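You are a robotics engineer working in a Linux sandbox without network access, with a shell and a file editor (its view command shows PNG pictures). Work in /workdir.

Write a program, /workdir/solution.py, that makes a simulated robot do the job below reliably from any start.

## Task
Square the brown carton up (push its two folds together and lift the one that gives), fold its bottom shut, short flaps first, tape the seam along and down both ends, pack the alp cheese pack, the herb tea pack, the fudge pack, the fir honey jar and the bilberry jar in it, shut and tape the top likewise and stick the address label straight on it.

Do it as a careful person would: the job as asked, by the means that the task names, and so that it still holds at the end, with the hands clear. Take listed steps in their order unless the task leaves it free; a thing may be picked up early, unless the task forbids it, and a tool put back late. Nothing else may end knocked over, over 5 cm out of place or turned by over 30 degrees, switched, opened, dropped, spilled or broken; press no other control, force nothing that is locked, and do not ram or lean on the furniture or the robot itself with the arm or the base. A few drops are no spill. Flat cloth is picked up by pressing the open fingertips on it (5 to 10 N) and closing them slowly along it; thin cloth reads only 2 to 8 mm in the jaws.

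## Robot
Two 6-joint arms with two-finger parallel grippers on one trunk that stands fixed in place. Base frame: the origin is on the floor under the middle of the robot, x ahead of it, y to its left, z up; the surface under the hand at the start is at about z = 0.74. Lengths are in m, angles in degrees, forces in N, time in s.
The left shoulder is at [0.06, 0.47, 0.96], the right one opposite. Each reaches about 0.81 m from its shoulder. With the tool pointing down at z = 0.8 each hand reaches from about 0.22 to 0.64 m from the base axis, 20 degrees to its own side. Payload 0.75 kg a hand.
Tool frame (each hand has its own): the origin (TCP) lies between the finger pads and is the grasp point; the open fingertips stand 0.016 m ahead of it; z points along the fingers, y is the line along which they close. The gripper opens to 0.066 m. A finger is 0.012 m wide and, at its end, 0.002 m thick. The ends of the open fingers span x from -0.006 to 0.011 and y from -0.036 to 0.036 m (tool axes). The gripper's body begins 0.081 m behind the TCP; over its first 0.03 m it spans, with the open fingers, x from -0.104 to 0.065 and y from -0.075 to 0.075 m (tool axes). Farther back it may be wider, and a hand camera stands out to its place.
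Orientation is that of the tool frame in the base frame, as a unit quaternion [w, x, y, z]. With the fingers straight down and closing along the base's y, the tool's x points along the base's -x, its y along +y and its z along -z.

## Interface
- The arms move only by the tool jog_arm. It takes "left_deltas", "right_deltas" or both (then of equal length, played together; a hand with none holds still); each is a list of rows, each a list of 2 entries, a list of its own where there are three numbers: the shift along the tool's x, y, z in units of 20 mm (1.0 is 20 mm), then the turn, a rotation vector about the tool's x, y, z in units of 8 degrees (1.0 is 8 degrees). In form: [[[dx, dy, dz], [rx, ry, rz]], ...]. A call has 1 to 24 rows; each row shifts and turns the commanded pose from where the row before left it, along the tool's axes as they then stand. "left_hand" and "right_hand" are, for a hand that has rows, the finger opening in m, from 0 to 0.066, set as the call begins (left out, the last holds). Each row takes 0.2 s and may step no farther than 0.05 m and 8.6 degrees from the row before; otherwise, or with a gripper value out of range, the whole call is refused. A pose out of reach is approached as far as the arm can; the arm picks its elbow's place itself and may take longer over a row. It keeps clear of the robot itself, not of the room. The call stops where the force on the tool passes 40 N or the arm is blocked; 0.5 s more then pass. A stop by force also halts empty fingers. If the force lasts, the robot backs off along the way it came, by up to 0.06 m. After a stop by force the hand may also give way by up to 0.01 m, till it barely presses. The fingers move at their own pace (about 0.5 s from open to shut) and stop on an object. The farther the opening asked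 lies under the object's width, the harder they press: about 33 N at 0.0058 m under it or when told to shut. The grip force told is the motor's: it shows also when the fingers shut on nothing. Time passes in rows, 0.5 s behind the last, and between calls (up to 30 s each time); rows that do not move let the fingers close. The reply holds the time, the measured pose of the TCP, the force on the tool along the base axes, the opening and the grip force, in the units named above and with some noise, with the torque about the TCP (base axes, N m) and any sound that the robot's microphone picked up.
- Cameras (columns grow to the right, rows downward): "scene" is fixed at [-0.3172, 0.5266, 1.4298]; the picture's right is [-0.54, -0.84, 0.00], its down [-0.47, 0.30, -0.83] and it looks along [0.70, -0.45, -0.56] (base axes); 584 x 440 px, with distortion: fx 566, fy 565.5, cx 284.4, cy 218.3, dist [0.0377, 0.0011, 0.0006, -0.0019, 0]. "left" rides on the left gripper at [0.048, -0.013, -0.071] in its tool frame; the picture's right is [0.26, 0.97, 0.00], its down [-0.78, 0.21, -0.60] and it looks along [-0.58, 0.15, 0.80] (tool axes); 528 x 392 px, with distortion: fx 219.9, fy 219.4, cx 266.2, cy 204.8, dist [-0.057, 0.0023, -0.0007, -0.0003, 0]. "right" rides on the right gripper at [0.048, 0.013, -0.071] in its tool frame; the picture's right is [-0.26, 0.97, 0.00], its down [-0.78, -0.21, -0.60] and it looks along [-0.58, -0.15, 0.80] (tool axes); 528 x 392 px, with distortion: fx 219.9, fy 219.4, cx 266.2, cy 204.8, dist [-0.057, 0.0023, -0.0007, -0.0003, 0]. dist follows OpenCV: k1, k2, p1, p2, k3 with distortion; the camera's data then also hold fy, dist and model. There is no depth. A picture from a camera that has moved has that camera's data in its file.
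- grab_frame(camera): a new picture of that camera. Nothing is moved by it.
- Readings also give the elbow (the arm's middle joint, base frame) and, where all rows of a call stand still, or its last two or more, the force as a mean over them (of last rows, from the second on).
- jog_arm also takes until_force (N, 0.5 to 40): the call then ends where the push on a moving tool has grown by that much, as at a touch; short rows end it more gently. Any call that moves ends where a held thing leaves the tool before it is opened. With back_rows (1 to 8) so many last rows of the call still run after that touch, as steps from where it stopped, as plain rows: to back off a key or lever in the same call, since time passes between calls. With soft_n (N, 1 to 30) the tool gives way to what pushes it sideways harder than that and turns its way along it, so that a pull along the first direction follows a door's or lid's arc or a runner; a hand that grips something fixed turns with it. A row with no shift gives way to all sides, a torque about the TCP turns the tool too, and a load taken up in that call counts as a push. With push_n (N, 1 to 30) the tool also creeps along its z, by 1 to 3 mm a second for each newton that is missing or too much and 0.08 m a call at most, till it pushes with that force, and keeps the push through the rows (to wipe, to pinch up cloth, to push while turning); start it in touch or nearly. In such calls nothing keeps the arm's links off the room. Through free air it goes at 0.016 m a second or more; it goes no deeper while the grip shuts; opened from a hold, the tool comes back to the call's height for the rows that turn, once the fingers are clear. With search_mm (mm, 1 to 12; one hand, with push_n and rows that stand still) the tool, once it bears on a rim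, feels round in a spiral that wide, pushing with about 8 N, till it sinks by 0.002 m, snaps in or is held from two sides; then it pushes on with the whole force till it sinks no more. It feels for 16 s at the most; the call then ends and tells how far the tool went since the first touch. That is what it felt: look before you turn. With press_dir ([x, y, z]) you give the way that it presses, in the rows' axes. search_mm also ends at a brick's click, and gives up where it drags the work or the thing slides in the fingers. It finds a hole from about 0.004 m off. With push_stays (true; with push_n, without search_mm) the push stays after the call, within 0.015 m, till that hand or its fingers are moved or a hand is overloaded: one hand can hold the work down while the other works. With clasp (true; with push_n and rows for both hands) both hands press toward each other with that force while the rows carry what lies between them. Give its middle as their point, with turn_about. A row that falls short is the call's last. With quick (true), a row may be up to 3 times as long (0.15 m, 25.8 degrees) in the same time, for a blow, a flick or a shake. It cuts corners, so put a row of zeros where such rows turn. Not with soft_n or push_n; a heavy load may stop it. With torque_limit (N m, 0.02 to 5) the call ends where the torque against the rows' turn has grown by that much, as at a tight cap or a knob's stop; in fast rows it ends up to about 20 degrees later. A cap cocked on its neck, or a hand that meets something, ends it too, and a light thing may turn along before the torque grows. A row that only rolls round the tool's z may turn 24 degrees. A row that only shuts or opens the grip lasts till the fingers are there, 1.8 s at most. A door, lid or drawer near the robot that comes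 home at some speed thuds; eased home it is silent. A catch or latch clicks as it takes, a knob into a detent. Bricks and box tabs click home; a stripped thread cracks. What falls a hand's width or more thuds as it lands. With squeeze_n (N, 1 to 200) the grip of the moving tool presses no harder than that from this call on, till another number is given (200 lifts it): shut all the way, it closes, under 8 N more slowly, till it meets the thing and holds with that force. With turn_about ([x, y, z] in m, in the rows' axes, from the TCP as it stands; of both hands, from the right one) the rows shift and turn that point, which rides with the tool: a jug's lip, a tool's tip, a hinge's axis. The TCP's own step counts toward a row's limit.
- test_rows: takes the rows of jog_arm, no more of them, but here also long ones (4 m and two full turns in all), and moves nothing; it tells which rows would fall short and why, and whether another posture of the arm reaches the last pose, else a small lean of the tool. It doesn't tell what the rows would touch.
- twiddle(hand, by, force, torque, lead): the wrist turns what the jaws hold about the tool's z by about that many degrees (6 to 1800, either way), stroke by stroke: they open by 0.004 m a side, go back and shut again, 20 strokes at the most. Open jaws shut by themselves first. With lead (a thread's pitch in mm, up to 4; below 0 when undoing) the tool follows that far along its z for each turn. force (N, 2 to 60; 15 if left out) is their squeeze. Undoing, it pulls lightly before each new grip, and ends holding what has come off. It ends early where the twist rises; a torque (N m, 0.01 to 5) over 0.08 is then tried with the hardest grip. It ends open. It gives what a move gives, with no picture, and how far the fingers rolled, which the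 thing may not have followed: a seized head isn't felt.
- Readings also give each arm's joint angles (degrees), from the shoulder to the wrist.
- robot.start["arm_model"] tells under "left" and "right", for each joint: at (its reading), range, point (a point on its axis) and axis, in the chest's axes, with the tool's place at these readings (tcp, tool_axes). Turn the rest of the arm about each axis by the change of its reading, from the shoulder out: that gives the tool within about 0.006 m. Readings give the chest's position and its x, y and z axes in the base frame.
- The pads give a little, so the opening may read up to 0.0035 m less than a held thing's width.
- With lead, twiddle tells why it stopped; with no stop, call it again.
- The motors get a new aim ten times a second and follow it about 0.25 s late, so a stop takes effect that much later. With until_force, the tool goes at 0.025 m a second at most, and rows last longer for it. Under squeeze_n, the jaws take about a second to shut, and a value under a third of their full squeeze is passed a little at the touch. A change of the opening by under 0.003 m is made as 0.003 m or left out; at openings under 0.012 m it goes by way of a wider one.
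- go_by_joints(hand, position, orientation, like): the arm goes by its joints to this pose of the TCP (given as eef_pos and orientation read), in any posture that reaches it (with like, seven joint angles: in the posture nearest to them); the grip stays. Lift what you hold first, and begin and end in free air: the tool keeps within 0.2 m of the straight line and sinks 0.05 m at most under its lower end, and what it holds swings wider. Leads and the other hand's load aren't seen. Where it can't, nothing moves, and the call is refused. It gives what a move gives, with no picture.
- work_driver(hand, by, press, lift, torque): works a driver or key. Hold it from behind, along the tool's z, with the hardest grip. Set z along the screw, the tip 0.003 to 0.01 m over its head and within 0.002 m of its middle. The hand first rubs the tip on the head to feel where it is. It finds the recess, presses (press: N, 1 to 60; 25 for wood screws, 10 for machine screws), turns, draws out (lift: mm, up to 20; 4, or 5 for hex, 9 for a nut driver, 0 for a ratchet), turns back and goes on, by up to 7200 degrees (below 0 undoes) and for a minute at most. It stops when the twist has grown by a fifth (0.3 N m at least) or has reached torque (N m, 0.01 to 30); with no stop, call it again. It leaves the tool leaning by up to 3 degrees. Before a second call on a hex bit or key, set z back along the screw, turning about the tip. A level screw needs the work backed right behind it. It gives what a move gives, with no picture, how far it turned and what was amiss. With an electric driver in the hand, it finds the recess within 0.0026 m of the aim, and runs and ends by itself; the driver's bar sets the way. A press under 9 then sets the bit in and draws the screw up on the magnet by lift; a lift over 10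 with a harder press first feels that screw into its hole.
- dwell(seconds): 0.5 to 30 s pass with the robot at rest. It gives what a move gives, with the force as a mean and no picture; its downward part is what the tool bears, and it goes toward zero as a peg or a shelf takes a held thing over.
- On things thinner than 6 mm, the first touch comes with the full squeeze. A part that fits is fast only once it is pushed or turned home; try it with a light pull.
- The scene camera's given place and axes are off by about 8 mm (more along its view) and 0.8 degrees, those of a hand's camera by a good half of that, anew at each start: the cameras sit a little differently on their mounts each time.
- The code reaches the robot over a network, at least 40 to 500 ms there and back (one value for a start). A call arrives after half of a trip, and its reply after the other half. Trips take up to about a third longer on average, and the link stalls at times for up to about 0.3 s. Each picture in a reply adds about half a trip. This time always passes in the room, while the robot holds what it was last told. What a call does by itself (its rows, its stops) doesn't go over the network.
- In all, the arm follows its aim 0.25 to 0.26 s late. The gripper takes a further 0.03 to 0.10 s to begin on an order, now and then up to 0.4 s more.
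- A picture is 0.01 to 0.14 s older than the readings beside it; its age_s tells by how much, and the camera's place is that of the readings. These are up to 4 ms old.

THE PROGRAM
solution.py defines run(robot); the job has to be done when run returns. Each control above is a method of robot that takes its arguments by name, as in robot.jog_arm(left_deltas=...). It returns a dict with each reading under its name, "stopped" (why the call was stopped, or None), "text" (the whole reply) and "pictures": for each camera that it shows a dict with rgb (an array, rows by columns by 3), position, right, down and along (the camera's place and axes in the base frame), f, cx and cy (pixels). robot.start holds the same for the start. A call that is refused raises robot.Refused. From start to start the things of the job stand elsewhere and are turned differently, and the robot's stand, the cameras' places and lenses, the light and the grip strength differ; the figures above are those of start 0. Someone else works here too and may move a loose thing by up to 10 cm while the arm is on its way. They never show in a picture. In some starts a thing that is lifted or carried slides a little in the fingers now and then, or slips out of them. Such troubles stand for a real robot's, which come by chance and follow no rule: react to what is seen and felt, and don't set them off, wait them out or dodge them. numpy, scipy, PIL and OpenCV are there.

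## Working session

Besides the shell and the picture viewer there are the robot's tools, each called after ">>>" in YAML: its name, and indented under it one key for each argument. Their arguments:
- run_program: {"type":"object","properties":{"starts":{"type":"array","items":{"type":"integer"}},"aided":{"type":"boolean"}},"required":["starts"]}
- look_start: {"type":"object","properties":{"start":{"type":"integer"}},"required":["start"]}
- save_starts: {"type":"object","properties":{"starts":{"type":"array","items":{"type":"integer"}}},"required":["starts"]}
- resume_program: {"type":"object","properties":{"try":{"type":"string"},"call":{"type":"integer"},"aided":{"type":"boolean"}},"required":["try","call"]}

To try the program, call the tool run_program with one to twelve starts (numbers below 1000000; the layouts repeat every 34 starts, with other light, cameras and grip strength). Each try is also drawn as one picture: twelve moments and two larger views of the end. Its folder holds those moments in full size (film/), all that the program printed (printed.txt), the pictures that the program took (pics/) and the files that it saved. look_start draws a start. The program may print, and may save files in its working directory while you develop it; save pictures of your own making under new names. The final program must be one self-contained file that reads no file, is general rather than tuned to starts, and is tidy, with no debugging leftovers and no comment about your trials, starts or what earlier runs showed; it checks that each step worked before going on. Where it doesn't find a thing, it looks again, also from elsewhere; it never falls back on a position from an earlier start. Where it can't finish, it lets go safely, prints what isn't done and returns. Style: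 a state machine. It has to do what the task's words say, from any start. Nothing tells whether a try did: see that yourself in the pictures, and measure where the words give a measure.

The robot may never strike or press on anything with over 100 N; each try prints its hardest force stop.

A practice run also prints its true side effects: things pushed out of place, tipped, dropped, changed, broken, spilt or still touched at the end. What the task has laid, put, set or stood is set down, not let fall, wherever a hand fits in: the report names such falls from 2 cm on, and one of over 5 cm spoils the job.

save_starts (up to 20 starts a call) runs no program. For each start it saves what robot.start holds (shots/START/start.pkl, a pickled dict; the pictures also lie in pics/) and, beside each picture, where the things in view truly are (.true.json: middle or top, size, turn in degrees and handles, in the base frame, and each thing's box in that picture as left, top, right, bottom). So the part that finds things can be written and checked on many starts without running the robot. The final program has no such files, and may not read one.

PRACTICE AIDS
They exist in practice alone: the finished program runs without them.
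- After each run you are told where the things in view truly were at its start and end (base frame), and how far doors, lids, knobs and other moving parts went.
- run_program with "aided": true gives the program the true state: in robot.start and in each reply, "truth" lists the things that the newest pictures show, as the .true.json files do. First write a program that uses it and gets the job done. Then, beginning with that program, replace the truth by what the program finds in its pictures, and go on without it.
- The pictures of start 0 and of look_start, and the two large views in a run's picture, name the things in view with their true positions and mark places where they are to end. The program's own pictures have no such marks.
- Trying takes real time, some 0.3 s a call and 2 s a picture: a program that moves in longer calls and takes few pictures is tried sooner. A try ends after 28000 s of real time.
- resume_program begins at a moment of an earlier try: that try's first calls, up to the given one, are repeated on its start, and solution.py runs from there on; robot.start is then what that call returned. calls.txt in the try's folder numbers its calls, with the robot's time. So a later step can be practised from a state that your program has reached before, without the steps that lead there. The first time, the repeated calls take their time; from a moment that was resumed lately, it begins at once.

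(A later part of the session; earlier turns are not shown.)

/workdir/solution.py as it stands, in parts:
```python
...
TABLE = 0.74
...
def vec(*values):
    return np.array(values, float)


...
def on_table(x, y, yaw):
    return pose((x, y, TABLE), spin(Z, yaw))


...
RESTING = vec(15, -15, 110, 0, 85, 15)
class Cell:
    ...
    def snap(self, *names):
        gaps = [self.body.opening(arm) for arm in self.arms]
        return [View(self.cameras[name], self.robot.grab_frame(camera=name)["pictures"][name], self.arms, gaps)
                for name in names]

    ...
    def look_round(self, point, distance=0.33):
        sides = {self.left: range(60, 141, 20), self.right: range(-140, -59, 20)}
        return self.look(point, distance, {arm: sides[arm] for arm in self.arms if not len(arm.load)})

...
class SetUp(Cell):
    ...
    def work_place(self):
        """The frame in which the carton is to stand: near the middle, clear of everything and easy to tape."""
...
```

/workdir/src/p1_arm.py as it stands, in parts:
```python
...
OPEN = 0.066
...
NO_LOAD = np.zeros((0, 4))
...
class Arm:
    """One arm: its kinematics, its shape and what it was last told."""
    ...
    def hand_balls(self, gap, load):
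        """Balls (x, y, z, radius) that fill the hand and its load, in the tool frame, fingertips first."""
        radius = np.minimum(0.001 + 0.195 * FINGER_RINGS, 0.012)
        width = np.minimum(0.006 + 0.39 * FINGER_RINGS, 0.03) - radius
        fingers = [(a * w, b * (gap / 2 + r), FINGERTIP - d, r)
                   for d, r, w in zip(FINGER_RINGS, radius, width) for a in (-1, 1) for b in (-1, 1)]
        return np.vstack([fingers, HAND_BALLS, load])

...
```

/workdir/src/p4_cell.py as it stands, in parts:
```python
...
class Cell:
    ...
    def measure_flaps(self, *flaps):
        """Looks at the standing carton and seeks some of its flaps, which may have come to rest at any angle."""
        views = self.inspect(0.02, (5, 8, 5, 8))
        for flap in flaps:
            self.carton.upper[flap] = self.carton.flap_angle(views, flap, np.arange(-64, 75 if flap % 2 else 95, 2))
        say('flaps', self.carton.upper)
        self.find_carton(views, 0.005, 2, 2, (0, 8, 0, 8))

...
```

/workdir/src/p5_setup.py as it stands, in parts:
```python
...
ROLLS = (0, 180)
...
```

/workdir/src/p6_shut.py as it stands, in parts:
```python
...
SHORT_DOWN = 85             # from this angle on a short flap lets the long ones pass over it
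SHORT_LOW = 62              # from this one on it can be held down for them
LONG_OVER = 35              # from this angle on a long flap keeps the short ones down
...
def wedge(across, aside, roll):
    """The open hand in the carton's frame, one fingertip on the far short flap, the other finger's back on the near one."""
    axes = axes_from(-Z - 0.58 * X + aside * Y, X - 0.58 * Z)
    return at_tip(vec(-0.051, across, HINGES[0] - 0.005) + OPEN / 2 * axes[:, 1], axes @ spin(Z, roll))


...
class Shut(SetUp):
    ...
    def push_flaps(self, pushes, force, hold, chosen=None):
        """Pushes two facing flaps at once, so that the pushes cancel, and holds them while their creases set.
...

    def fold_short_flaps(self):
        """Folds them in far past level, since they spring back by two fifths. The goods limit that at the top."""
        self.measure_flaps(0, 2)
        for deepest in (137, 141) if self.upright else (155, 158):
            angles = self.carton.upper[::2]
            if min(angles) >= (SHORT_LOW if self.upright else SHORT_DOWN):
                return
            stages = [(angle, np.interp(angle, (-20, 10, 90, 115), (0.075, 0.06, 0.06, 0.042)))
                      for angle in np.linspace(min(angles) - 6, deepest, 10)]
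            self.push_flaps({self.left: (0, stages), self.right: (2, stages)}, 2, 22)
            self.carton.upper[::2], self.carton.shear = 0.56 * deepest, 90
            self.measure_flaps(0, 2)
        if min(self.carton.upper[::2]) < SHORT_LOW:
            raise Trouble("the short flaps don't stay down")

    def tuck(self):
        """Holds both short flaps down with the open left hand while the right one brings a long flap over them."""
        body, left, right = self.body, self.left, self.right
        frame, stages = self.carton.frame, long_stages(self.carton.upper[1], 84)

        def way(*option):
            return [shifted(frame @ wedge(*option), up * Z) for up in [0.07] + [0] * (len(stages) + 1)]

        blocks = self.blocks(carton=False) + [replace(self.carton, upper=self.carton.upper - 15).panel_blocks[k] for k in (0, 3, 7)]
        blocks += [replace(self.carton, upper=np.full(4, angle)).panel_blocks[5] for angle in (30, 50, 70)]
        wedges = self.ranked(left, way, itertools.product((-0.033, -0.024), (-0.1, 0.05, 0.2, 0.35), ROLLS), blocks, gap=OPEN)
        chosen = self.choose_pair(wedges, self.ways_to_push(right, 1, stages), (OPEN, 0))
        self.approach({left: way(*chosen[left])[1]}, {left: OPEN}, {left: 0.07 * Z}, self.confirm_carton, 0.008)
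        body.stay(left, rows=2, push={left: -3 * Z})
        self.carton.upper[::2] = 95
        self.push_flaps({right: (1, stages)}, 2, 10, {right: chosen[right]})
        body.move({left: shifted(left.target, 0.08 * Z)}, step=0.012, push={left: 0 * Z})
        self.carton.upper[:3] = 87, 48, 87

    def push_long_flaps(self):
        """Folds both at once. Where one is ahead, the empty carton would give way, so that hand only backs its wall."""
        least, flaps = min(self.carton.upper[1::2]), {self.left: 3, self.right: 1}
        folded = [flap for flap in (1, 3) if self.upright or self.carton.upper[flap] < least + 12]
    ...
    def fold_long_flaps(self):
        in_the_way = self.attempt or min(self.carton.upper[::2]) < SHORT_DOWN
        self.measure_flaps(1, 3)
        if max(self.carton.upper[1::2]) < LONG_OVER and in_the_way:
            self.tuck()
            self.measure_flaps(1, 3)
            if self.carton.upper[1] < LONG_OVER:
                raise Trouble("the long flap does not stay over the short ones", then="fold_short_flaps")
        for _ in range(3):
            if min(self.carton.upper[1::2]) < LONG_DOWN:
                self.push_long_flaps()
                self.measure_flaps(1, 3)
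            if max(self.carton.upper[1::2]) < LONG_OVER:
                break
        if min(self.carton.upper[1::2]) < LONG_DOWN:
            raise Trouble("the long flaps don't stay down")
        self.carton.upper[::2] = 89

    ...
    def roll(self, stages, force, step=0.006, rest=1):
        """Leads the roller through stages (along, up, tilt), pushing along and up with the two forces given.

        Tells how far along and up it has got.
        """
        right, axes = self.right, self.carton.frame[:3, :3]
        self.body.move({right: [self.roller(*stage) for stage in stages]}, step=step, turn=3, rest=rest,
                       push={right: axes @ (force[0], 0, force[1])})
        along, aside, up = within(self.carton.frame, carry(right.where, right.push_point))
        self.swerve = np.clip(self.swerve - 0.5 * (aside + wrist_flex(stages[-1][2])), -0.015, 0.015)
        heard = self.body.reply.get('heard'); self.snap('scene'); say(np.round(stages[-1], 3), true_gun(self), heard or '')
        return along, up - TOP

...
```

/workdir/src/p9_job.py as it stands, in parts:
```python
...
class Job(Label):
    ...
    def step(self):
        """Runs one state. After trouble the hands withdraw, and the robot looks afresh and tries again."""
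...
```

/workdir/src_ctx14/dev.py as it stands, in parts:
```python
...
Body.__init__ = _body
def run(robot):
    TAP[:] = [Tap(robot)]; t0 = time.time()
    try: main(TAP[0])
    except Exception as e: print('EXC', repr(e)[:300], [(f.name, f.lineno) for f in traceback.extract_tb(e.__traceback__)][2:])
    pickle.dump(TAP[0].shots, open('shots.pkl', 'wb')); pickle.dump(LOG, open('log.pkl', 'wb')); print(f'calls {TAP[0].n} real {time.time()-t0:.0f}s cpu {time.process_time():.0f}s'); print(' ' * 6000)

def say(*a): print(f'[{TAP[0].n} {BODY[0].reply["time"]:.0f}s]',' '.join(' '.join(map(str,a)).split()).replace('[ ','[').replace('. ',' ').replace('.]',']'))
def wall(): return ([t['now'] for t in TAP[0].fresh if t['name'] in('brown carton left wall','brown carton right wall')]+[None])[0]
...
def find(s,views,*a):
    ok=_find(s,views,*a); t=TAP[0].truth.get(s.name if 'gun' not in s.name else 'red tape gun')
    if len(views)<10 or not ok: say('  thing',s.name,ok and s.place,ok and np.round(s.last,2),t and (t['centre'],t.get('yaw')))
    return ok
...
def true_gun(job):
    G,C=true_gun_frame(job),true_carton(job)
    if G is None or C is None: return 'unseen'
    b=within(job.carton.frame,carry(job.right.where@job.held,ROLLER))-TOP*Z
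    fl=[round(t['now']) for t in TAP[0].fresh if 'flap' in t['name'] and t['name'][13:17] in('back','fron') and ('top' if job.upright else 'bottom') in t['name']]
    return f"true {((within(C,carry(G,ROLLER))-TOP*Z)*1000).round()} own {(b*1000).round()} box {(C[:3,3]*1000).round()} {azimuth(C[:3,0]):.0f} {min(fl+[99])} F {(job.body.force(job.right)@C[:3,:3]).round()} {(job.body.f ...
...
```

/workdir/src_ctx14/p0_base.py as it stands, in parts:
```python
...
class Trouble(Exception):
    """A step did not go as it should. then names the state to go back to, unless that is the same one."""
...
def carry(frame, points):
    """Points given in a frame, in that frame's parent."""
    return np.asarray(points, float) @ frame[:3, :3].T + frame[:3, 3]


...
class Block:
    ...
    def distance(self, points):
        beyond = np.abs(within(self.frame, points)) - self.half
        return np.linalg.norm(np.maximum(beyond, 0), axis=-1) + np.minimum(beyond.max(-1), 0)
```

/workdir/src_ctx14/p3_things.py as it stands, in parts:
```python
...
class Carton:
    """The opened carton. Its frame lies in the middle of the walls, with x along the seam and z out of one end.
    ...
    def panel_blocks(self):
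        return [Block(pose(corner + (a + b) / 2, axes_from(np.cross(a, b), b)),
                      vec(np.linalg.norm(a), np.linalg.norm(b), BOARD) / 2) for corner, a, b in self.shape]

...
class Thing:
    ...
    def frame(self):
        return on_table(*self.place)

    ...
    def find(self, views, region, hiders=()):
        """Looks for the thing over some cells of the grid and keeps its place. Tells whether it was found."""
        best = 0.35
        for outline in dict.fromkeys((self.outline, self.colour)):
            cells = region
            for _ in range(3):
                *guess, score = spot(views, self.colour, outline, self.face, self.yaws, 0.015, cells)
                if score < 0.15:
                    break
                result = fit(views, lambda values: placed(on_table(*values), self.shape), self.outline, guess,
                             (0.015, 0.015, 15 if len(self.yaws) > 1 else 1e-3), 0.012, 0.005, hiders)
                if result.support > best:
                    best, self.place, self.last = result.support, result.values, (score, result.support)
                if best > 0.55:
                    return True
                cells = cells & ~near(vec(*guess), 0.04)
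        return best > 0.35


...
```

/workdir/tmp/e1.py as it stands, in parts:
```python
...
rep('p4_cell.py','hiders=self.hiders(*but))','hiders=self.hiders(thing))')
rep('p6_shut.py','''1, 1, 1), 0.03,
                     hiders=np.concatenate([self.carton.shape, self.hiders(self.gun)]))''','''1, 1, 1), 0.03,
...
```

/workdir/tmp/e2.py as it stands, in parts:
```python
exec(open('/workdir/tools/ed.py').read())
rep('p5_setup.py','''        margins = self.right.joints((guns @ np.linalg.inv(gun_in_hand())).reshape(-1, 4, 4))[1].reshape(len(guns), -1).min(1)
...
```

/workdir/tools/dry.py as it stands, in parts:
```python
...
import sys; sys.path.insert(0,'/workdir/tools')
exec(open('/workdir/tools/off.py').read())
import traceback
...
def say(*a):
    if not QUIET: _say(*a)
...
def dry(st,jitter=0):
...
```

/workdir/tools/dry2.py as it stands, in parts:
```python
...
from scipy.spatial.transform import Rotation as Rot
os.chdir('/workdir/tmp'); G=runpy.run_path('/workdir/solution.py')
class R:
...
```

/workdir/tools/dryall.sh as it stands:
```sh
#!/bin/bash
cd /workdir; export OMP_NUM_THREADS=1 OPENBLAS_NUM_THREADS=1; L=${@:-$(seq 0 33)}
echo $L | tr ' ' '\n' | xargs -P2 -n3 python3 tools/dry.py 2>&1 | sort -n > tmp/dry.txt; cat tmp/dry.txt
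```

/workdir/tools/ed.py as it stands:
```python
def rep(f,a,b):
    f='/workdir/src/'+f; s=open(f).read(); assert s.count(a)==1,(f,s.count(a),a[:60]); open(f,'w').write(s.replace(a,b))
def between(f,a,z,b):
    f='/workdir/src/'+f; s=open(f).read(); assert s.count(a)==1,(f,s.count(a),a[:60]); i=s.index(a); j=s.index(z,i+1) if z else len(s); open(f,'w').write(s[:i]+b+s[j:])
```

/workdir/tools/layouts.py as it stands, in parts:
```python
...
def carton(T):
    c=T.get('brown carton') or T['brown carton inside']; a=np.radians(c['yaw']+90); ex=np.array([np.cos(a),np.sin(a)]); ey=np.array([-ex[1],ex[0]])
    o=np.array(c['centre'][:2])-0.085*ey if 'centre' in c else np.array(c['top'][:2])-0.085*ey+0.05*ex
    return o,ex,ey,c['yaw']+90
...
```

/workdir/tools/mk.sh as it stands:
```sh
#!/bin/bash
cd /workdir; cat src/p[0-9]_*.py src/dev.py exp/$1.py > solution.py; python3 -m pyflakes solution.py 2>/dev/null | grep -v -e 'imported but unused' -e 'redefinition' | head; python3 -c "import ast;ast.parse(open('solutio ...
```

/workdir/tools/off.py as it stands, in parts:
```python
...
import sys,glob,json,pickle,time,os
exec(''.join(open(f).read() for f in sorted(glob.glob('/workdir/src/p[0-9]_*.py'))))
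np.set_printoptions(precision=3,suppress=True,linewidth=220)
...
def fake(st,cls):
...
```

```bash
cd /workdir; cat > tmp/w1.py <<'EOF'
exec(open('/workdir/tools/off.py').read())
a=Arm('left'); c=Carton(np.eye(4))
for across in (-0.033,-0.024):
  for aside in (-0.1,0.05,0.2,0.35,0.5):
    for roll in ROLLS:
        B=a.hand_balls(OPEN,NO_LOAD); P=carry(wedge(across,aside,roll),B[:,:3])
        print(across,aside,roll,[int(1000*(replace(c,upper=np.full(4,float(g))).panel_blocks[5].distance(P)-B[:,3]).min()) for g in (0,15,30,40,50,60,70,84)], [int(1000*(replace(c,upper=np.full(4,float(g))).panel_blocks[7].distance(P)-B[:,3]).min()) for g in (-45,-15,0,15)])
EOF
python3 tmp/w1.py; grep -h -E "dict_values\(\[\(.{3,22}\), " runs/07[01]*/printed.txt runs/06[5-9]*/printed.txt| grep -E "\(\[\(-0.0(33|24)" | cut -c1-120 | head -20
```

```text
-0.033 -0.1 0 [44, 25, 3, -11, -17, -5, 8, -1] [27, -14, -12, -9]
-0.033 -0.1 180 [-3, -25, -13, 1, 9, 13, 8, -1] [31, 10, -4, -17]
-0.033 0.05 0 [57, 36, 14, 2, -8, -4, 9, 8] [8, -19, -14, -10]
-0.033 0.05 180 [14, -5, -10, -1, 12, 20, 15, 8] [21, -3, -17, -6]
-0.033 0.2 0 [70, 49, 27, 15, 6, 5, 14, 17] [-9, -12, -19, -20]
-0.033 0.2 180 [34, 14, 3, 5, 14, 27, 23, 17] [7, -17, -7, -20]
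-0.033 0.35 0 [84, 62, 41, 29, 19, 17, 22, 24] [-23, -25, -21, -24]
-0.033 0.35 180 [53, 33, 20, 18, 22, 32, 29, 24] [-5, -11, -21, -24]
-0.033 0.5 0 [97, 75, 54, 42, 32, 29, 31, 29] [-17, -16, -33, -21]
-0.033 0.5 180 [71, 51, 36, 32, 33, 39, 34, 29] [-17, -16, -33, -21]
-0.024 -0.1 0 [35, 16, -4, -18, -13, -1, 2, -9] [34, -8, -17, -5]
-0.024 -0.1 180 [-12, -27, -5, 0, 9, 4, 2, -9] [40, 19, 4, -14]
-0.024 0.05 0 [48, 27, 5, -6, -15, -2, 7, 0] [15, -23, -8, -14]
-0.024 0.05 180 [5, -12, -10, 2, 15, 11, 7, 0] [27, 5, -8, -14]
-0.024 0.2 0 [61, 40, 18, 6, -2, 0, 13, 8] [-3, -13, -23, -14]
-0.024 0.2 180 [25, 6, 0, 4, 15, 18, 15, 8] [14, -8, -16, -14]
-0.024 0.35 0 [75, 53, 32, 20, 11, 10, 18, 15] [-21, -20, -13, -26]
-0.024 0.35 180 [44, 25, 13, 13, 20, 25, 20, 15] [1, -17, -13, -26]
-0.024 0.5 0 [88, 66, 45, 33, 24, 21, 25, 20] [-24, -19, -29, -21]
-0.024 0.5 180 [62, 42, 28, 26, 28, 32, 25, 20] [-10, -9, -29, -21]
[167 278s] dict_values([(-0.024, -0.1, 180), (-0.025, 0.65, -0.25, 45)]) 2.23
[200 325s] dict_values([(-0.024, -0.1, 180), (-0.025, 0.65, -0.25, 45)]) 2.2
[515 815s] dict_values([(-0.024, 0.35, 180), (0, 0.65, -0.25, 0)]) 1.25
[777 1187s] dict_values([(-0.024, 0.35, 180), (0, 0.65, -0.25, 0)]) 1.27
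[657 1237s] dict_values([(-0.024, 0.35, 180), (0, 0.65, -0.25, 0)]) 0.92
[540 817s] dict_values([(-0.024, 0.35, 180), (0, 0.65, -0.25, 0)]) 1.02
[512 791s] dict_values([(-0.024, 0.35, 180), (0, 0.65, -0.2, 0)]) 0.97
```

```bash
cd /workdir; cat > tmp/e3.py <<'EOF'
exec(open('/workdir/tools/ed.py').read())
between('p6_shut.py','''    def fold_short_flaps(self):''','''    def tuck(self)''','''    def push_short_flaps(self, deepest):
        stages = [(angle, np.interp(angle, (-20, 10, 90, 115), (0.075, 0.06, 0.06, 0.042)))
                  for angle in np.linspace(min(self.carton.upper[::2]) - 6, deepest, 10)]
        self.push_flaps({self.left: (0, stages), self.right: (2, stages)}, 2, 22)
        self.carton.upper[::2], self.carton.shear = 0.56 * deepest, 90
        self.measure_flaps(0, 2)

    def fold_short_flaps(self):
        """Folds them in far past level, since they spring back by two fifths. The goods limit that at the top."""
        self.measure_flaps(0, 2)
        for deepest in (137, 141) if self.upright else (155, 158, 158):
            if min(self.carton.upper[::2]) < (SHORT_LOW if self.upright else SHORT_DOWN):
                self.push_short_flaps(deepest)
        if min(self.carton.upper[::2]) < SHORT_LOW:
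            raise Trouble("the short flaps don't stay down")

''')
between('p6_shut.py','''        in_the_way = self''','''        for _ in range(3):
            if min(self.carton.upper[1::2])''','''        self.measure_flaps(1, 3)
        if max(self.carton.upper[1::2]) < LONG_OVER:
            if self.upright:
                self.tuck()
            elif self.attempt:
                self.push_short_flaps(158)
''')
rep('p6_shut.py','''        self.carton.upper[:3] = 87, 48, 87
''','''        self.carton.upper[:3] = 87, 48, 87
        self.measure_flaps(1, 3)
        if self.carton.upper[1] < LONG_OVER:
            raise Trouble("the long flap does not stay over the short ones", then="fold_short_flaps")
''')
EOF
python3 tmp/e3.py; (time J=1 bash tools/dryall.sh) 2>&1 | cut -c1-260
```

```text
0 27s drag[  4  -4 -24.] (35,-5,158 c0.0) (37,-1,155 c0.0)
1 21s (35,-6,156 c0.0) (37,-1,156 c0.1)
2 25s drag[2 0 8.] (39,-5,150 c0.3) (38,-1,155 c0.0) (65, 35, 0)
3 22s aside:alp  aside:fudg (35,-5,154 c0.0) (37,-1,152 c0.7)
4 22s drag[14  1 -8.] (35,-5,154 c0.0) (37,-0,156 c0.1)
5 31s drag[8 0 0.] (35,-4,155 c0.0) (37,-1,155 c0.0)
6 26s drag[  2   0 -16.] (39,-6,148 c0.0) (39,-2,156 c0.0)
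7 24s (36,-6,156 c0.0) (37,-1,154 c0.1) (-75, 45, 0)
8 40s aside:fudg aside:fir  drag[ 10   3 -16.] (35,-5,155 c0.0) (37,-1,155 c0.0) (65, 35, 0)
9 26s aside:herb drag[ 2  0 -8.] (35,-4,156 c0.0) (37,-1,155 c0.0)
10 27s drag[-2  1  8.] (37,-6,152 c0.0) (37,-1,154 c0.1)
11 27s aside:herb (35,-5,159 c0.0) (37,-1,155 c0.0)
12 29s drag[  8  -2 -16.] (35,-5,157 c0.0) (38,-1,152 c0.5)
13 23s (35,-4,159 c0.3) (38,-2,155 c0.0) (65, 35, 0)
14 30s drag[2 0 8.] (33,-3,154 c0.6) (37,-0,154 c0.5)
15 23s drag[2 0 8.] (36,-6,153 c0.0) (37,-1,155 c0.0)
16 22s aside:fudg (40,-9,148 c0.0) (41,-4,149 c0.2)
17 27s drag[ 2 -1 -8.] (37,-5,152 c0.0) (37,-1,156 c0.0)
18 33s drag[ 6 -1  0.] (34,-5,155 c0.0) (37,-1,153 c0.3)
19 24s (41,-9,145 c0.0) (41,-3,150 c0.2) (65, 35, 0)
20 31s (33,-4,155 c0.0) (37,-2,156 c0.0)
21 33s drag[6 1 0.] (34,-5,156 c0.0) (36,-2,157 c0.3)
22 31s drag[ 8 -3  0.] (37,-7,150 c0.0) (37,-1,155 c0.0) (65, 35, 0)
23 25s (35,-5,158 c0.0) (37,-1,154 c0.0)
24 26s drag[2 0 0.] (34,-5,154 c0.0) (37,-1,157 c0.1)
25 27s (33,-5,154 c0.0) (36,-2,152 c0.5)
26 27s (35,-5,159 c0.7) (37,-2,151 c0.7)
27 35s aside:alp  aside:herb drag[  8   1 -16.] (35,-6,158 c0.0) (37,-1,155 c0.2)
28 31s drag[10  0 -8.] (35,-3,155 c0.0) (37,-1,155 c0.0)
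29 28s drag[4 1 0.] (35,-5,154 c0.0) (37,-1,159 c0.2)
30 31s aside:alp  aside:herb drag[ 6  1 -8.] (35,-5,156 c0.0) (36,-1,153 c0.3)
31 32s aside:fudg drag[ 2 -3  8.] (37,-6,150 c0.0) (36,-1,157 c0.2)
32 34s drag[-2 -2 16.] (35,-5,155 c0.0) (38,-2,151 c0.6)
33 29s drag[8 0 8.] (34,-3,155 c0.0) (38,0,157 c0.1)

real	8m25.247s
user	15m46.447s
sys	0m6.607s
```

```bash
cd /workdir; cat > tmp/e4.py <<'EOF'
exec(open('/workdir/tools/ed.py').read())
rep('p3_things.py','best, self.place, self.last = result.support, result.values, (score, result.support)','best, self.place = result.support, result.values')
rep('dev.py','ok and np.round(s.last,2),','')
rep('p6_shut.py',"heard = self.body.reply.get('heard'); self.snap('scene'); say(np.round(stages[-1], 3), true_gun(self), heard or '')","say(np.round(stages[-1], 3), self.body.reply.get('heard') or '', self.snap('scene') and true_gun(self))")
open('/workdir/src/p9_job.py','a').write('''

def run(robot):
    job = Job(robot)
    while job.state != "done":
        job.step()
''')
EOF
python3 tmp/e4.py; cat > tools/final.py <<'EOF'
"""builds the final program: the sources without the development lines"""
import glob,re,sys
s=''.join(open(f).read() for f in sorted(glob.glob('/workdir/src/p[0-9]_*.py')))
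s=''.join(l for l in s.splitlines(True) if not l.lstrip().startswith('say('))
s=re.sub(r'\n{4,}','\n\n\n',s)
assert 'say(' not in s and 'true_' not in s.replace('true_up','')
open(sys.argv[1] if len(sys.argv)>1 else '/workdir/solution.py','w').write(s); compile(s,'s','exec'); print(len(s.splitlines()),'lines')
EOF
python3 tools/final.py tmp/final.py; python3 -m pyflakes tmp/final.py 2>&1 | head; cat > tmp/l1.py <<'EOF'
exec(open('/workdir/tools/dry.py').read().split("if __name__")[0])
for st in (0,3,14,16,19,26,32):
    c=fake(st,Job); c.robot=types.SimpleNamespace(Refused=Refused); c.snap=lambda *n:[]
    def send(states,options):
        for arm,rows in states.items(): arm.sent,arm.aim,arm.drift,arm.push=np.split(rows[-1],[6,12,18]); arm.read=arm.aim.copy()
    c.body.send=send; out=[]
    for kind in range(4):
        for c.attempt in range(4):
            for a in c.arms: a.read=a.aim=RESTING.copy(); a.sent=a.aim.copy()
            c.upright=kind==2; c.carton=None if kind==0 else Carton(c.work_place())
            try:
                if kind==0: c.look_round(on_table(*c.flat)[:3,3],0.36)
                elif kind==3: c.look_round(vec(*c.carton.frame[:2, 3], TABLE + 0.1), 0.4)
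                else: c.look_round(c.carton.frame[:3,3]+0.04*Z)
            except Trouble as e: out.append((kind,c.attempt,str(e)[:22]))
    print(st,out)
EOF
python3 tmp/l1.py
```

```text
2620 lines
python3.13: No module named pyflakes
0 []
3 []
14 []
16 []
19 []
26 []
32 []
```

```bash
cd /workdir; bash tools/mk.sh j
```

```text
(no output)
```

>>> run_program:
  starts: [0,7,8,14,19,20,27,1,2,5,6,9]
  aided: true

```text
start 0: the program ran to its end; ended at 1557 s after 1048 calls; force stops 0; side effects: none; picture: runs/073_start0/film.png
truly, at the start (base frame, m): brown carton middle [0.387, -0.003, 0.742], turned -63.0 degrees; alp cheese pack middle [0.303, 0.24, 0.761], turned -24.0 degrees; brown carton inside top [0.342, -0.026, 0.828], turned -63.0 degrees; herb tea pack middle [0.356, 0.435, 0.762], turned -78.0 degrees; fudge pack middle [0.427, 0.233, 0.756], turned 44.0 degrees; fir honey jar middle [0.523, 0.209, 0.764], turned 104.0 degrees; bilberry jar middle [0.3, 0.335, 0.764], turned -164.0 degrees; address label middle [0.483, -0.588, 0.815], turned -68.0 degrees; brown carton left bottom flap middle [0.286, -0.016, 0.749], turned to 0.0 degrees (shut 90.0, open 0.0); brown carton front bottom flap middle [0.299, -0.049, 0.742], turned to 0.0 degrees (shut 90.0, open 0.0); brown carton left wall middle [0.37, 0.028, 0.749], turned to 2.0 degrees (shut 90.0, open 0.0); brown carton back bottom flap middle [0.376, -0.2, 0.752], turned to 0.0 degrees (shut 90.0, open 0.0); brown carton back wall middle [0.464, -0.154, 0.752], turned to 178.0 degrees (shut 90.0, open 0.0); brown carton left top flap middle [0.455, 0.071, 0.749], turned to 0.0 degrees (shut 90.0, open 0.0); brown carton front top flap middle [0.474, 0.042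, 0.742], turned to 0.0 degrees (shut 90.0, open 0.0); brown carton back top flap middle [0.552, -0.109, 0.752], turned to 0.0 degrees (shut 90.0, open 0.0)
truly, at the end (base frame, m): brown carton middle [0.402, 0.065, 0.797], turned -25.0 degrees; address label middle [0.349, -0.049, 0.855], turned 63.0 degrees; red tape gun middle [0.508, -0.367, 0.769], turned -3.0 degrees; label feeder middle [0.507, -0.578, 0.777], turned -68.0 degrees; brown carton back wall middle [0.329, -0.093, 0.797], turned to 90.6 degrees (shut 90.0, open 0.0); brown carton back top flap middle [0.348, -0.054, 0.853], turned to 90.2 degrees (shut 90.0, open 0.0); brown carton right top flap middle [0.437, -0.048, 0.849], turned to 89.9 degrees (shut 90.0, open 0.0); brown carton front top flap middle [0.384, 0.026, 0.853], turned to 90.2 degrees (shut 90.0, open 0.0); brown carton left top flap middle [0.295, 0.02, 0.849], turned to 89.9 degrees (shut 90.0, open 0.0); brown carton left wall middle [0.256, 0.038, 0.797], turned to 89.4 degrees (shut 90.0, open 0.0); brown carton right wall middle [0.476, -0.066, 0.797], turned to 89.4 degrees (shut 90.0, open 0.0)
truly, parts that move: brown carton left bottom flap turns from 90 (shut) to 0 (open) degrees: 0 at the start, 0 to 148.4 on the way, 89.7 at the end; brown carton front bottom flap turns from 90 (shut) to 0 (open) degrees: 0 at the start, 0 to 90.4 on the way, 90 at the end; brown carton left wall turns from 90 (shut) to 0 (open) degrees: 2 at the start, 2 to 135 on the way, 89.4 at the end; brown carton back bottom flap turns from 90 (shut) to 0 (open) degrees: 0 at the start, -2.6 to 90.5 on the way, 90 at the end; brown carton back wall turns from 90 (shut) to 0 (open) degrees: 178 at the start, 45 to 178 on the way, 90.6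 at the end; brown carton left top flap turns from 90 (shut) to 0 (open) degrees: 0 at the start, -84.2 to 126.6 on the way, 89.9 at the end; brown carton front top flap turns from 90 (shut) to 0 (open) degrees: 0 at the start, -86.8 to 90.3 on the way, 90.2 at the end; brown carton back top flap turns from 90 (shut) to 0 (open) degrees: 0 at the start, -85.7 to 90.3 on the way, 90.2 at the end

start 7: the program ran to its end; ended at 1790 s after 1232 calls; force stops 1, the hardest at 41 N; side effects: none; picture: runs/073_start7/film.png
truly, at the start (base frame, m): brown carton middle [0.444, 0.122, 0.742], turned -85.0 degrees; alp cheese pack middle [0.327, 0.489, 0.761], turned 155.0 degrees; brown carton inside top [0.394, 0.117, 0.828], turned -85.0 degrees; herb tea pack middle [0.355, 0.345, 0.762], turned 125.0 degrees; fudge pack middle [0.512, 0.517, 0.756], turned -175.0 degrees; fir honey jar middle [0.497, 0.349, 0.764], turned 45.0 degrees; bilberry jar middle [0.249, 0.34, 0.764], turned 5.0 degrees; address label middle [0.255, -0.421, 0.815], turned -99.0 degrees; label feeder middle [0.281, -0.425, 0.777], turned -99.0 degrees; red tape gun middle [0.431, -0.259, 0.769], turned 1.0 degrees; brown carton left bottom flap middle [0.346, 0.147, 0.749], turned to 0.0 degrees (shut 90.0, open 0.0); brown carton left wall middle [0.44, 0.156, 0.749], turned to 2.0 degrees (shut 90.0, open 0.0); brown carton left top flap middle [0.535, 0.165, 0.749], turned to 0.0 degrees (shut 90.0, open 0.0); brown carton front bottom flap middle [0.345, 0.112, 0.742], turned to 0.0 degrees (shut 90.0, open 0.0)
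truly, at the end (base frame, m): brown carton middle [0.401, 0.06, 0.797], turned -24.0 degrees; address label middle [0.354, -0.057, 0.856], turned 64.0 degrees; label feeder middle [0.281, -0.425, 0.777], turned -99.0 degrees; red tape gun middle [0.451, -0.257, 0.769], turned 3.0 degrees; brown carton back wall middle [0.335, -0.101, 0.797], turned to 91.4 degrees (shut 90.0, open 0.0); brown carton back top flap middle [0.352, -0.061, 0.853], turned to 90.2 degrees (shut 90.0, open 0.0); brown carton right top flap middle [0.44, -0.053, 0.849], turned to 89.9 degrees (shut 90.0, open 0.0); brown carton front top flap middle [0.384, 0.02, 0.853], turned to 90.2 degrees (shut 90.0, open 0.0); brown carton left top flap middle [0.296, 0.012, 0.849], turned to 89.9 degrees (shut 90.0, open 0.0); brown carton right wall middle [0.479, -0.07, 0.797], turned to 88.6 degrees (shut 90.0, open 0.0); brown carton left wall middle [0.256, 0.029, 0.797], turned to 88.6 degrees (shut 90.0, open 0.0)
truly, parts that move: brown carton left bottom flap turns from 90 (shut) to 0 (open) degrees: 0 at the start, 0 to 139.7 on the way, 89.7 at the end; brown carton left wall turns from 90 (shut) to 0 (open) degrees: 2 at the start, 2 to 135 on the way, 88.6 at the end; brown carton left top flap turns from 90 (shut) to 0 (open) degrees: 0 at the start, -84.8 to 124.3 on the way, 89.9 at the end; brown carton front bottom flap turns from 90 (shut) to 0 (open) degrees: 0 at the start, -1.4 to 90.3 on the way, 90 at the end; brown carton front top flap turns from 90 (shut) to 0 (open) degrees: 0 at the start, -85.2 to 90.3 on the way, 90.2 at the end; brown carton right bottom flap turns from 90 (shut) to 0 (open) degrees: -0 at the start, -0 to 147.6 on the way, 89.7 at the end; brown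 carton back bottom flap turns from 90 (shut) to 0 (open) degrees: 0 at the start, -2.6 to 90.3 on the way, 90 at the end; brown carton back wall turns from 90 (shut) to 0 (open) degrees: 178 at the start, 45 to 178 on the way, 91.4 at the end

start 8: the program ran to its end; ended at 1111 s after 682 calls; force stops 0; side effects: none; picture: runs/073_start8/film.png
truly, at the start (base frame, m): brown carton middle [0.307, -0.055, 0.742], turned -59.0 degrees; alp cheese pack middle [0.343, 0.34, 0.761], turned 3.0 degrees; brown carton inside top [0.265, -0.081, 0.828], turned -59.0 degrees; herb tea pack middle [0.582, 0.154, 0.762], turned -50.0 degrees; fudge pack middle [0.334, 0.189, 0.756], turned 69.0 degrees; fir honey jar middle [0.227, 0.194, 0.764], turned -135.0 degrees; bilberry jar middle [0.426, 0.223, 0.764], turned -172.0 degrees; address label middle [0.289, -0.568, 0.815], turned -72.0 degrees; brown carton back wall middle [0.395, -0.201, 0.752], turned to 178.0 degrees (shut 90.0, open 0.0); brown carton back top flap middle [0.479, -0.15, 0.752], turned to 0.0 degrees (shut 90.0, open 0.0); brown carton back bottom flap middle [0.31, -0.252, 0.752], turned to 0.0 degrees (shut 90.0, open 0.0); red tape gun middle [0.469, -0.379, 0.769], turned 10.0 degrees; brown carton left top flap middle [0.371, 0.024, 0.749], turned to 0.0 degrees (shut 90.0, open 0.0); brown carton front top flap middle [0.392, -0.004, 0.742], turned to 0.0 degrees (shut 90.0, open 0.0); brown carton left wall middle [0.289, -0.025, 0.749], turned to 2.0 degrees (shut 90.0, open 0.0); brown carton front bottom flap middle [0.222, -0.106, 0.742], turned to 0.0 degrees (shut 90.0, open 0.0)
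truly, at the end (base frame, m): brown carton middle [0.543, -0.011, 0.797], turned -26.0 degrees; alp cheese pack middle [0.579, -0.096, 0.768], turned 153.0 degrees; brown carton inside top [0.505, -0.089, 0.748], turned -26.0 degrees; herb tea pack middle [0.461, -0.029, 0.77], turned 64.0 degrees; fudge pack middle [0.488, -0.115, 0.759], turned 64.0 degrees; fir honey jar middle [0.546, -0.156, 0.772], turned 49.0 degrees; address label middle [0.289, -0.568, 0.815], turned -72.0 degrees; brown carton back top flap middle [0.456, -0.195, 0.884], turned to -45.1 degrees (shut 90.0, open 0.0); red tape gun middle [0.45, -0.396, 0.769], turned -6.0 degrees; label feeder middle [0.314, -0.56, 0.777], turned -72.0 degrees; brown carton back wall middle [0.469, -0.168, 0.797], turned to 90.7 degrees (shut 90.0, open 0.0); brown carton left top flap middle [0.434, -0.054, 0.86], turned to 74.8 degrees (shut 90.0, open 0.0); brown carton right top flap middle [0.578, -0.125, 0.859], turned to 76.6 degrees (shut 90.0, open 0.0); brown carton back bottom flap middle [0.488, -0.129, 0.742], turned to 90.0 degrees (shut 90.0, open 0.0); brown carton left wall middle [0.397, -0.036, 0.797], turned to 89.3 degrees (shut 90.0, open 0.0)
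truly, parts that move: brown carton back wall turns from 90 (shut) to 0 (open) degrees: 178 at the start, 45 to 178 on the way, 90.7 at the end; brown carton back top flap turns from 90 (shut) to 0 (open) degrees: 0 at the start, -84.7 to 3.2 on the way, -45.1 at the end; brown carton back bottom flap turns from 90 (shut) to 0 (open) degrees: 0 at the start, -2.5 to 90.4 on the way, 90 at the end; brown carton left top flap turns from 90 (shut) to 0 (open) degrees: 0 at the start, -90 to 127 on the way, 74.8 at the end; brown carton front top flap turns from 90 (shut) to 0 (open) degrees: 0 at the start, -83.6 to 5.5 on the way, -44.5 at the end; brown carton left wall turns from 90 (shut) to 0 (open) degrees: 2 at the start, 2 to 135 on the way, 89.3 at the end; brown carton front bottom flap turns from 90 (shut) to 0 (open) degrees: 0 at the start, -1.4 to 90.4 on the way, 90 at the end; brown carton left bottom flap turns from 90 (shut) to 0 (open) degrees: 0 at the start, 0 to 139.5 on the way, 89.7 at the end

start 14: the program ran to its end; ended at 1589 s after 942 calls; force stops 0; side effects: none; picture: runs/073_start14/film.png
truly, at the start (base frame, m): brown carton middle [0.418, 0.185, 0.742], turned -90.0 degrees; alp cheese pack middle [0.325, 0.599, 0.761], turned 145.0 degrees; brown carton inside top [0.368, 0.185, 0.828], turned -90.0 degrees; herb tea pack middle [0.349, 0.374, 0.762], turned -170.0 degrees; fudge pack middle [0.542, 0.551, 0.756], turned 47.0 degrees; fir honey jar middle [0.304, 0.496, 0.764], turned -117.0 degrees; bilberry jar middle [0.449, 0.589, 0.764], turned -148.0 degrees; address label middle [0.393, -0.35, 0.815], turned -90.0 degrees; brown carton back bottom flap middle [0.319, 0.015, 0.752], turned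 to 0.0 degrees (shut 90.0, open 0.0); brown carton back wall middle [0.418, 0.015, 0.752], turned to 178.0 degrees (shut 90.0, open 0.0); brown carton back top flap middle [0.517, 0.015, 0.752], turned to 0.0 degrees (shut 90.0, open 0.0); red tape gun middle [0.432, -0.193, 0.769], turned 5.0 degrees; brown carton front bottom flap middle [0.319, 0.185, 0.742], turned to 0.0 degrees (shut 90.0, open 0.0); brown carton left bottom flap middle [0.323, 0.22, 0.749], turned to 0.0 degrees (shut 90.0, open 0.0); brown carton left wall middle [0.418, 0.22, 0.749], turned to 2.0 degrees (shut 90.0, open 0.0); brown carton front top flap middle [0.517, 0.185, 0.742], turned to 0.0 degrees (shut 90.0, open 0.0)
truly, at the end (base frame, m): brown carton middle [0.406, 0.08, 0.797], turned -25.0 degrees; address label middle [0.353, -0.035, 0.855], turned 65.0 degrees; label feeder middle [0.417, -0.357, 0.777], turned -85.0 degrees; red tape gun middle [0.448, -0.214, 0.769], turned 4.0 degrees; brown carton back wall middle [0.332, -0.077, 0.797], turned to 89.5 degrees (shut 90.0, open 0.0); brown carton back top flap middle [0.35, -0.038, 0.853], turned to 90.2 degrees (shut 90.0, open 0.0); brown carton front top flap middle [0.388, 0.041, 0.853], turned to 90.2 degrees (shut 90.0, open 0.0); brown carton left top flap middle [0.297, 0.034, 0.849], turned to 89.9 degrees (shut 90.0, open 0.0); brown carton right top flap middle [0.441, -0.031, 0.849], turned to 89.9 degrees (shut 90.0, open 0.0); brown carton left wall middle [0.258, 0.052, 0.797], turned to 90.5 degrees (shut 90.0, open 0.0); brown carton right wall middle [0.48, -0.049, 0.797], turned to 90.5 degrees (shut 90.0, open 0.0)
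truly, parts that move: brown carton back bottom flap turns from 90 (shut) to 0 (open) degrees: 0 at the start, -2.5 to 90.3 on the way, 90 at the end; brown carton back wall turns from 90 (shut) to 0 (open) degrees: 178 at the start, 45 to 178 on the way, 89.5 at the end; brown carton back top flap turns from 90 (shut) to 0 (open) degrees: 0 at the start, -84.3 to 90.3 on the way, 90.2 at the end; brown carton front bottom flap turns from 90 (shut) to 0 (open) degrees: 0 at the start, -1.5 to 90.3 on the way, 90 at the end; brown carton left bottom flap turns from 90 (shut) to 0 (open) degrees: 0 at the start, 0 to 139.2 on the way, 89.8 at the end; brown carton left wall turns from 90 (shut) to 0 (open) degrees: 2 at the start, 2 to 135 on the way, 90.5 at the end; brown carton front top flap turns from 90 (shut) to 0 (open) degrees: 0 at the start, -81.5 to 90.3 on the way, 90.2 at the end; brown carton left top flap turns from 90 (shut) to 0 (open) degrees: 0 at the start, -87 to 127 on the way, 89.9 at the end

start 19: the program ran to its end; ended at 502 s after 321 calls; force stops 3, the hardest at 48 N; side effects: none; picture: runs/073_start19/film.png
truly, at the start (base frame, m): brown carton middle [0.454, 0.193, 0.742], turned -85.0 degrees; alp cheese pack middle [0.413, 0.384, 0.761], turned 50.0 degrees; brown carton inside top [0.404, 0.189, 0.828], turned -85.0 degrees; herb tea pack middle [0.594, 0.365, 0.762], turned -34.0 degrees; fudge pack middle [0.616, 0.505, 0.756], turned 20.0 degrees; fir honey jar middle [0.458, 0.491, 0.764], turned 47.0 degrees; bilberry jar middle [0.714, 0.472, 0.764], turned -84.0 degrees; address label middle [0.527, -0.366, 0.815], turned -110.0 degrees; brown carton back bottom flap middle [0.37,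 0.015, 0.752], turned to 0.0 degrees (shut 90.0, open 0.0); brown carton front bottom flap middle [0.355, 0.185, 0.742], turned to 0.0 degrees (shut 90.0, open 0.0); brown carton back wall middle [0.468, 0.023, 0.752], turned to 178.0 degrees (shut 90.0, open 0.0); brown carton left bottom flap middle [0.356, 0.22, 0.749], turned to 0.0 degrees (shut 90.0, open 0.0); brown carton left wall middle [0.451, 0.228, 0.749], turned to 2.0 degrees (shut 90.0, open 0.0); brown carton back top flap middle [0.567, 0.032, 0.752], turned to 0.0 degrees (shut 90.0, open 0.0); brown carton front top flap middle [0.552, 0.201, 0.742], turned to 0.0 degrees (shut 90.0, open 0.0); brown carton left top flap middle [0.546, 0.236, 0.749], turned to 0.0 degrees (shut 90.0, open 0.0)
truly, at the end (base frame, m): brown carton middle [0.35, -0.147, 0.881], turned -30.0 degrees; alp cheese pack middle [0.413, 0.384, 0.761], turned 50.0 degrees; herb tea pack middle [0.594, 0.365, 0.762], turned -34.0 degrees; fudge pack middle [0.616, 0.505, 0.756], turned 20.0 degrees; fir honey jar middle [0.458, 0.491, 0.764], turned 47.0 degrees; bilberry jar middle [0.714, 0.472, 0.764], turned -84.0 degrees; address label middle [0.527, -0.366, 0.815], turned -110.0 degrees; brown carton front bottom flap middle [0.366, -0.12, 0.967], turned to 45.7 degrees (shut 90.0, open 0.0); brown carton right bottom flap middle [0.465, -0.112, 0.934], turned to 88.8 degrees (shut 90.0, open 0.0); label feeder middle [0.552, -0.375, 0.777], turned -110.0 degrees; brown carton front top flap middle [0.35, -0.147, 0.783], turned to -0.1 degrees (shut 90.0, open 0.0); brown carton left bottom flap middle [0.328, -0.035, 0.934], turned to 88.8 degrees (shut 90.0, open 0.0); brown carton back bottom flap middle [0.427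, -0.029, 0.965], turned to 49.3 degrees (shut 90.0, open 0.0); red tape gun middle [0.55, -0.215, 0.769], turned 8.0 degrees; brown carton left wall middle [0.291, -0.012, 0.881], turned to 87.7 degrees (shut 90.0, open 0.0); brown carton back wall middle [0.443, 0.0, 0.881], turned to 92.3 degrees (shut 90.0, open 0.0)
truly, parts that move: brown carton back bottom flap turns from 90 (shut) to 0 (open) degrees: 0 at the start, -1.4 to 90.3 on the way, 49.3 at the end; brown carton front bottom flap turns from 90 (shut) to 0 (open) degrees: 0 at the start, -1.5 to 90.3 on the way, 45.7 at the end; brown carton back wall turns from 90 (shut) to 0 (open) degrees: 178 at the start, 45 to 178 on the way, 92.3 at the end; brown carton left bottom flap turns from 90 (shut) to 0 (open) degrees: 0 at the start, 0 to 144.7 on the way, 88.8 at the end; brown carton left wall turns from 90 (shut) to 0 (open) degrees: 2 at the start, 2 to 135 on the way, 87.7 at the end; brown carton back top flap turns from 90 (shut) to 0 (open) degrees: 0 at the start, -0.1 to 2.1 on the way, 0 at the end; brown carton front top flap turns from 90 (shut) to 0 (open) degrees: 0 at the start, -3.8 to 3 on the way, -0.1 at the end; brown carton left top flap turns from 90 (shut) to 0 (open) degrees: 0 at the start, 0 to 0 on the way, -0 at the end

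start 20: the program ran to its end; ended at 1587 s after 824 calls; force stops 1, the hardest at 44 N; side effects: none; picture: runs/073_start20/film.png
truly, at the start (base frame, m): brown carton middle [0.466, 0.204, 0.742], turned -101.0 degrees; alp cheese pack middle [0.271, 0.341, 0.761], turned -90.0 degrees; brown carton inside top [0.417, 0.213, 0.828], turned -101.0 degrees; herb tea pack middle [0.403, 0.4, 0.762], turned -87.0 degrees; fudge pack middle [0.39, 0.507, 0.756], turned -147.0 degrees; fir honey jar middle [0.272, 0.543, 0.764], turned 2.0 degrees; bilberry jar middle [0.531, 0.507, 0.764], turned 172.0 degrees; address label middle [0.416, -0.368, 0.815], turned -81.0 degrees; brown carton back bottom flap middle [0.338, 0.055, 0.752], turned to 0.0 degrees (shut 90.0, open 0.0); brown carton back wall middle [0.435, 0.037, 0.752], turned to 178.0 degrees (shut 90.0, open 0.0); red tape gun middle [0.406, -0.166, 0.769], turned 7.0 degrees; brown carton back top flap middle [0.532, 0.019, 0.752], turned to 0.0 degrees (shut 90.0, open 0.0); brown carton front bottom flap middle [0.369, 0.222, 0.742], turned to 0.0 degrees (shut 90.0, open 0.0); brown carton left bottom flap middle [0.379, 0.256, 0.749], turned to 0.0 degrees (shut 90.0, open 0.0); brown carton left wall middle [0.473, 0.238, 0.749], turned to 2.0 degrees (shut 90.0, open 0.0); brown carton front top flap middle [0.563, 0.186, 0.742], turned to 0.0 degrees (shut 90.0, open 0.0)
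truly, at the end (base frame, m): brown carton middle [0.392, 0.09, 0.797], turned -14.0 degrees; address label middle [0.362, -0.035, 0.856], turned 76.0 degrees; label feeder middle [0.442, -0.363, 0.777], turned -81.0 degrees; red tape gun middle [0.434, -0.184, 0.769], turned 5.0 degrees; brown carton front top flap middle [0.382, 0.048, 0.853], turned to 90.1 degrees (shut 90.0, open 0.0); brown carton back wall middle [0.352, -0.079, 0.797], turned to 91.0 degrees (shut 90.0, open 0.0); brown carton back top flap middle [0.363, -0.037, 0.853], turned to 90.1 degrees (shut 90.0, open 0.0); brown carton left top flap middle [0.296, 0.025, 0.849], turned to 89.9 degrees (shut 90.0, open 0.0); brown carton left wall middle [0.254, 0.035, 0.797], turned to 89.0 degrees (shut 90.0, open 0.0); brown carton right top flap middle [0.448, -0.015, 0.849], turned to 89.9 degrees (shut 90.0, open 0.0)
truly, parts that move: brown carton back bottom flap turns from 90 (shut) to 0 (open) degrees: 0 at the start, -2.5 to 90.4 on the way, 90 at the end; brown carton back wall turns from 90 (shut) to 0 (open) degrees: 178 at the start, 45 to 178 on the way, 91 at the end; brown carton back top flap turns from 90 (shut) to 0 (open) degrees: 0 at the start, -82.4 to 90.3 on the way, 90.1 at the end; brown carton front bottom flap turns from 90 (shut) to 0 (open) degrees: 0 at the start, -1.5 to 90.4 on the way, 90 at the end; brown carton left bottom flap turns from 90 (shut) to 0 (open) degrees: 0 at the start, 0 to 139 on the way, 89.7 at the end; brown carton left wall turns from 90 (shut) to 0 (open) degrees: 2 at the start, 2 to 135 on the way, 89 at the end; brown carton front top flap turns from 90 (shut) to 0 (open) degrees: 0 at the start, -82.5 to 90.3 on the way, 90.1 at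 the end; brown carton left top flap turns from 90 (shut) to 0 (open) degrees: 0 at the start, -83.8 to 127 on the way, 89.9 at the end

start 27: the program ran to its end; ended at 1595 s after 839 calls; force stops 0; side effects: none; picture: runs/073_start27/film.png
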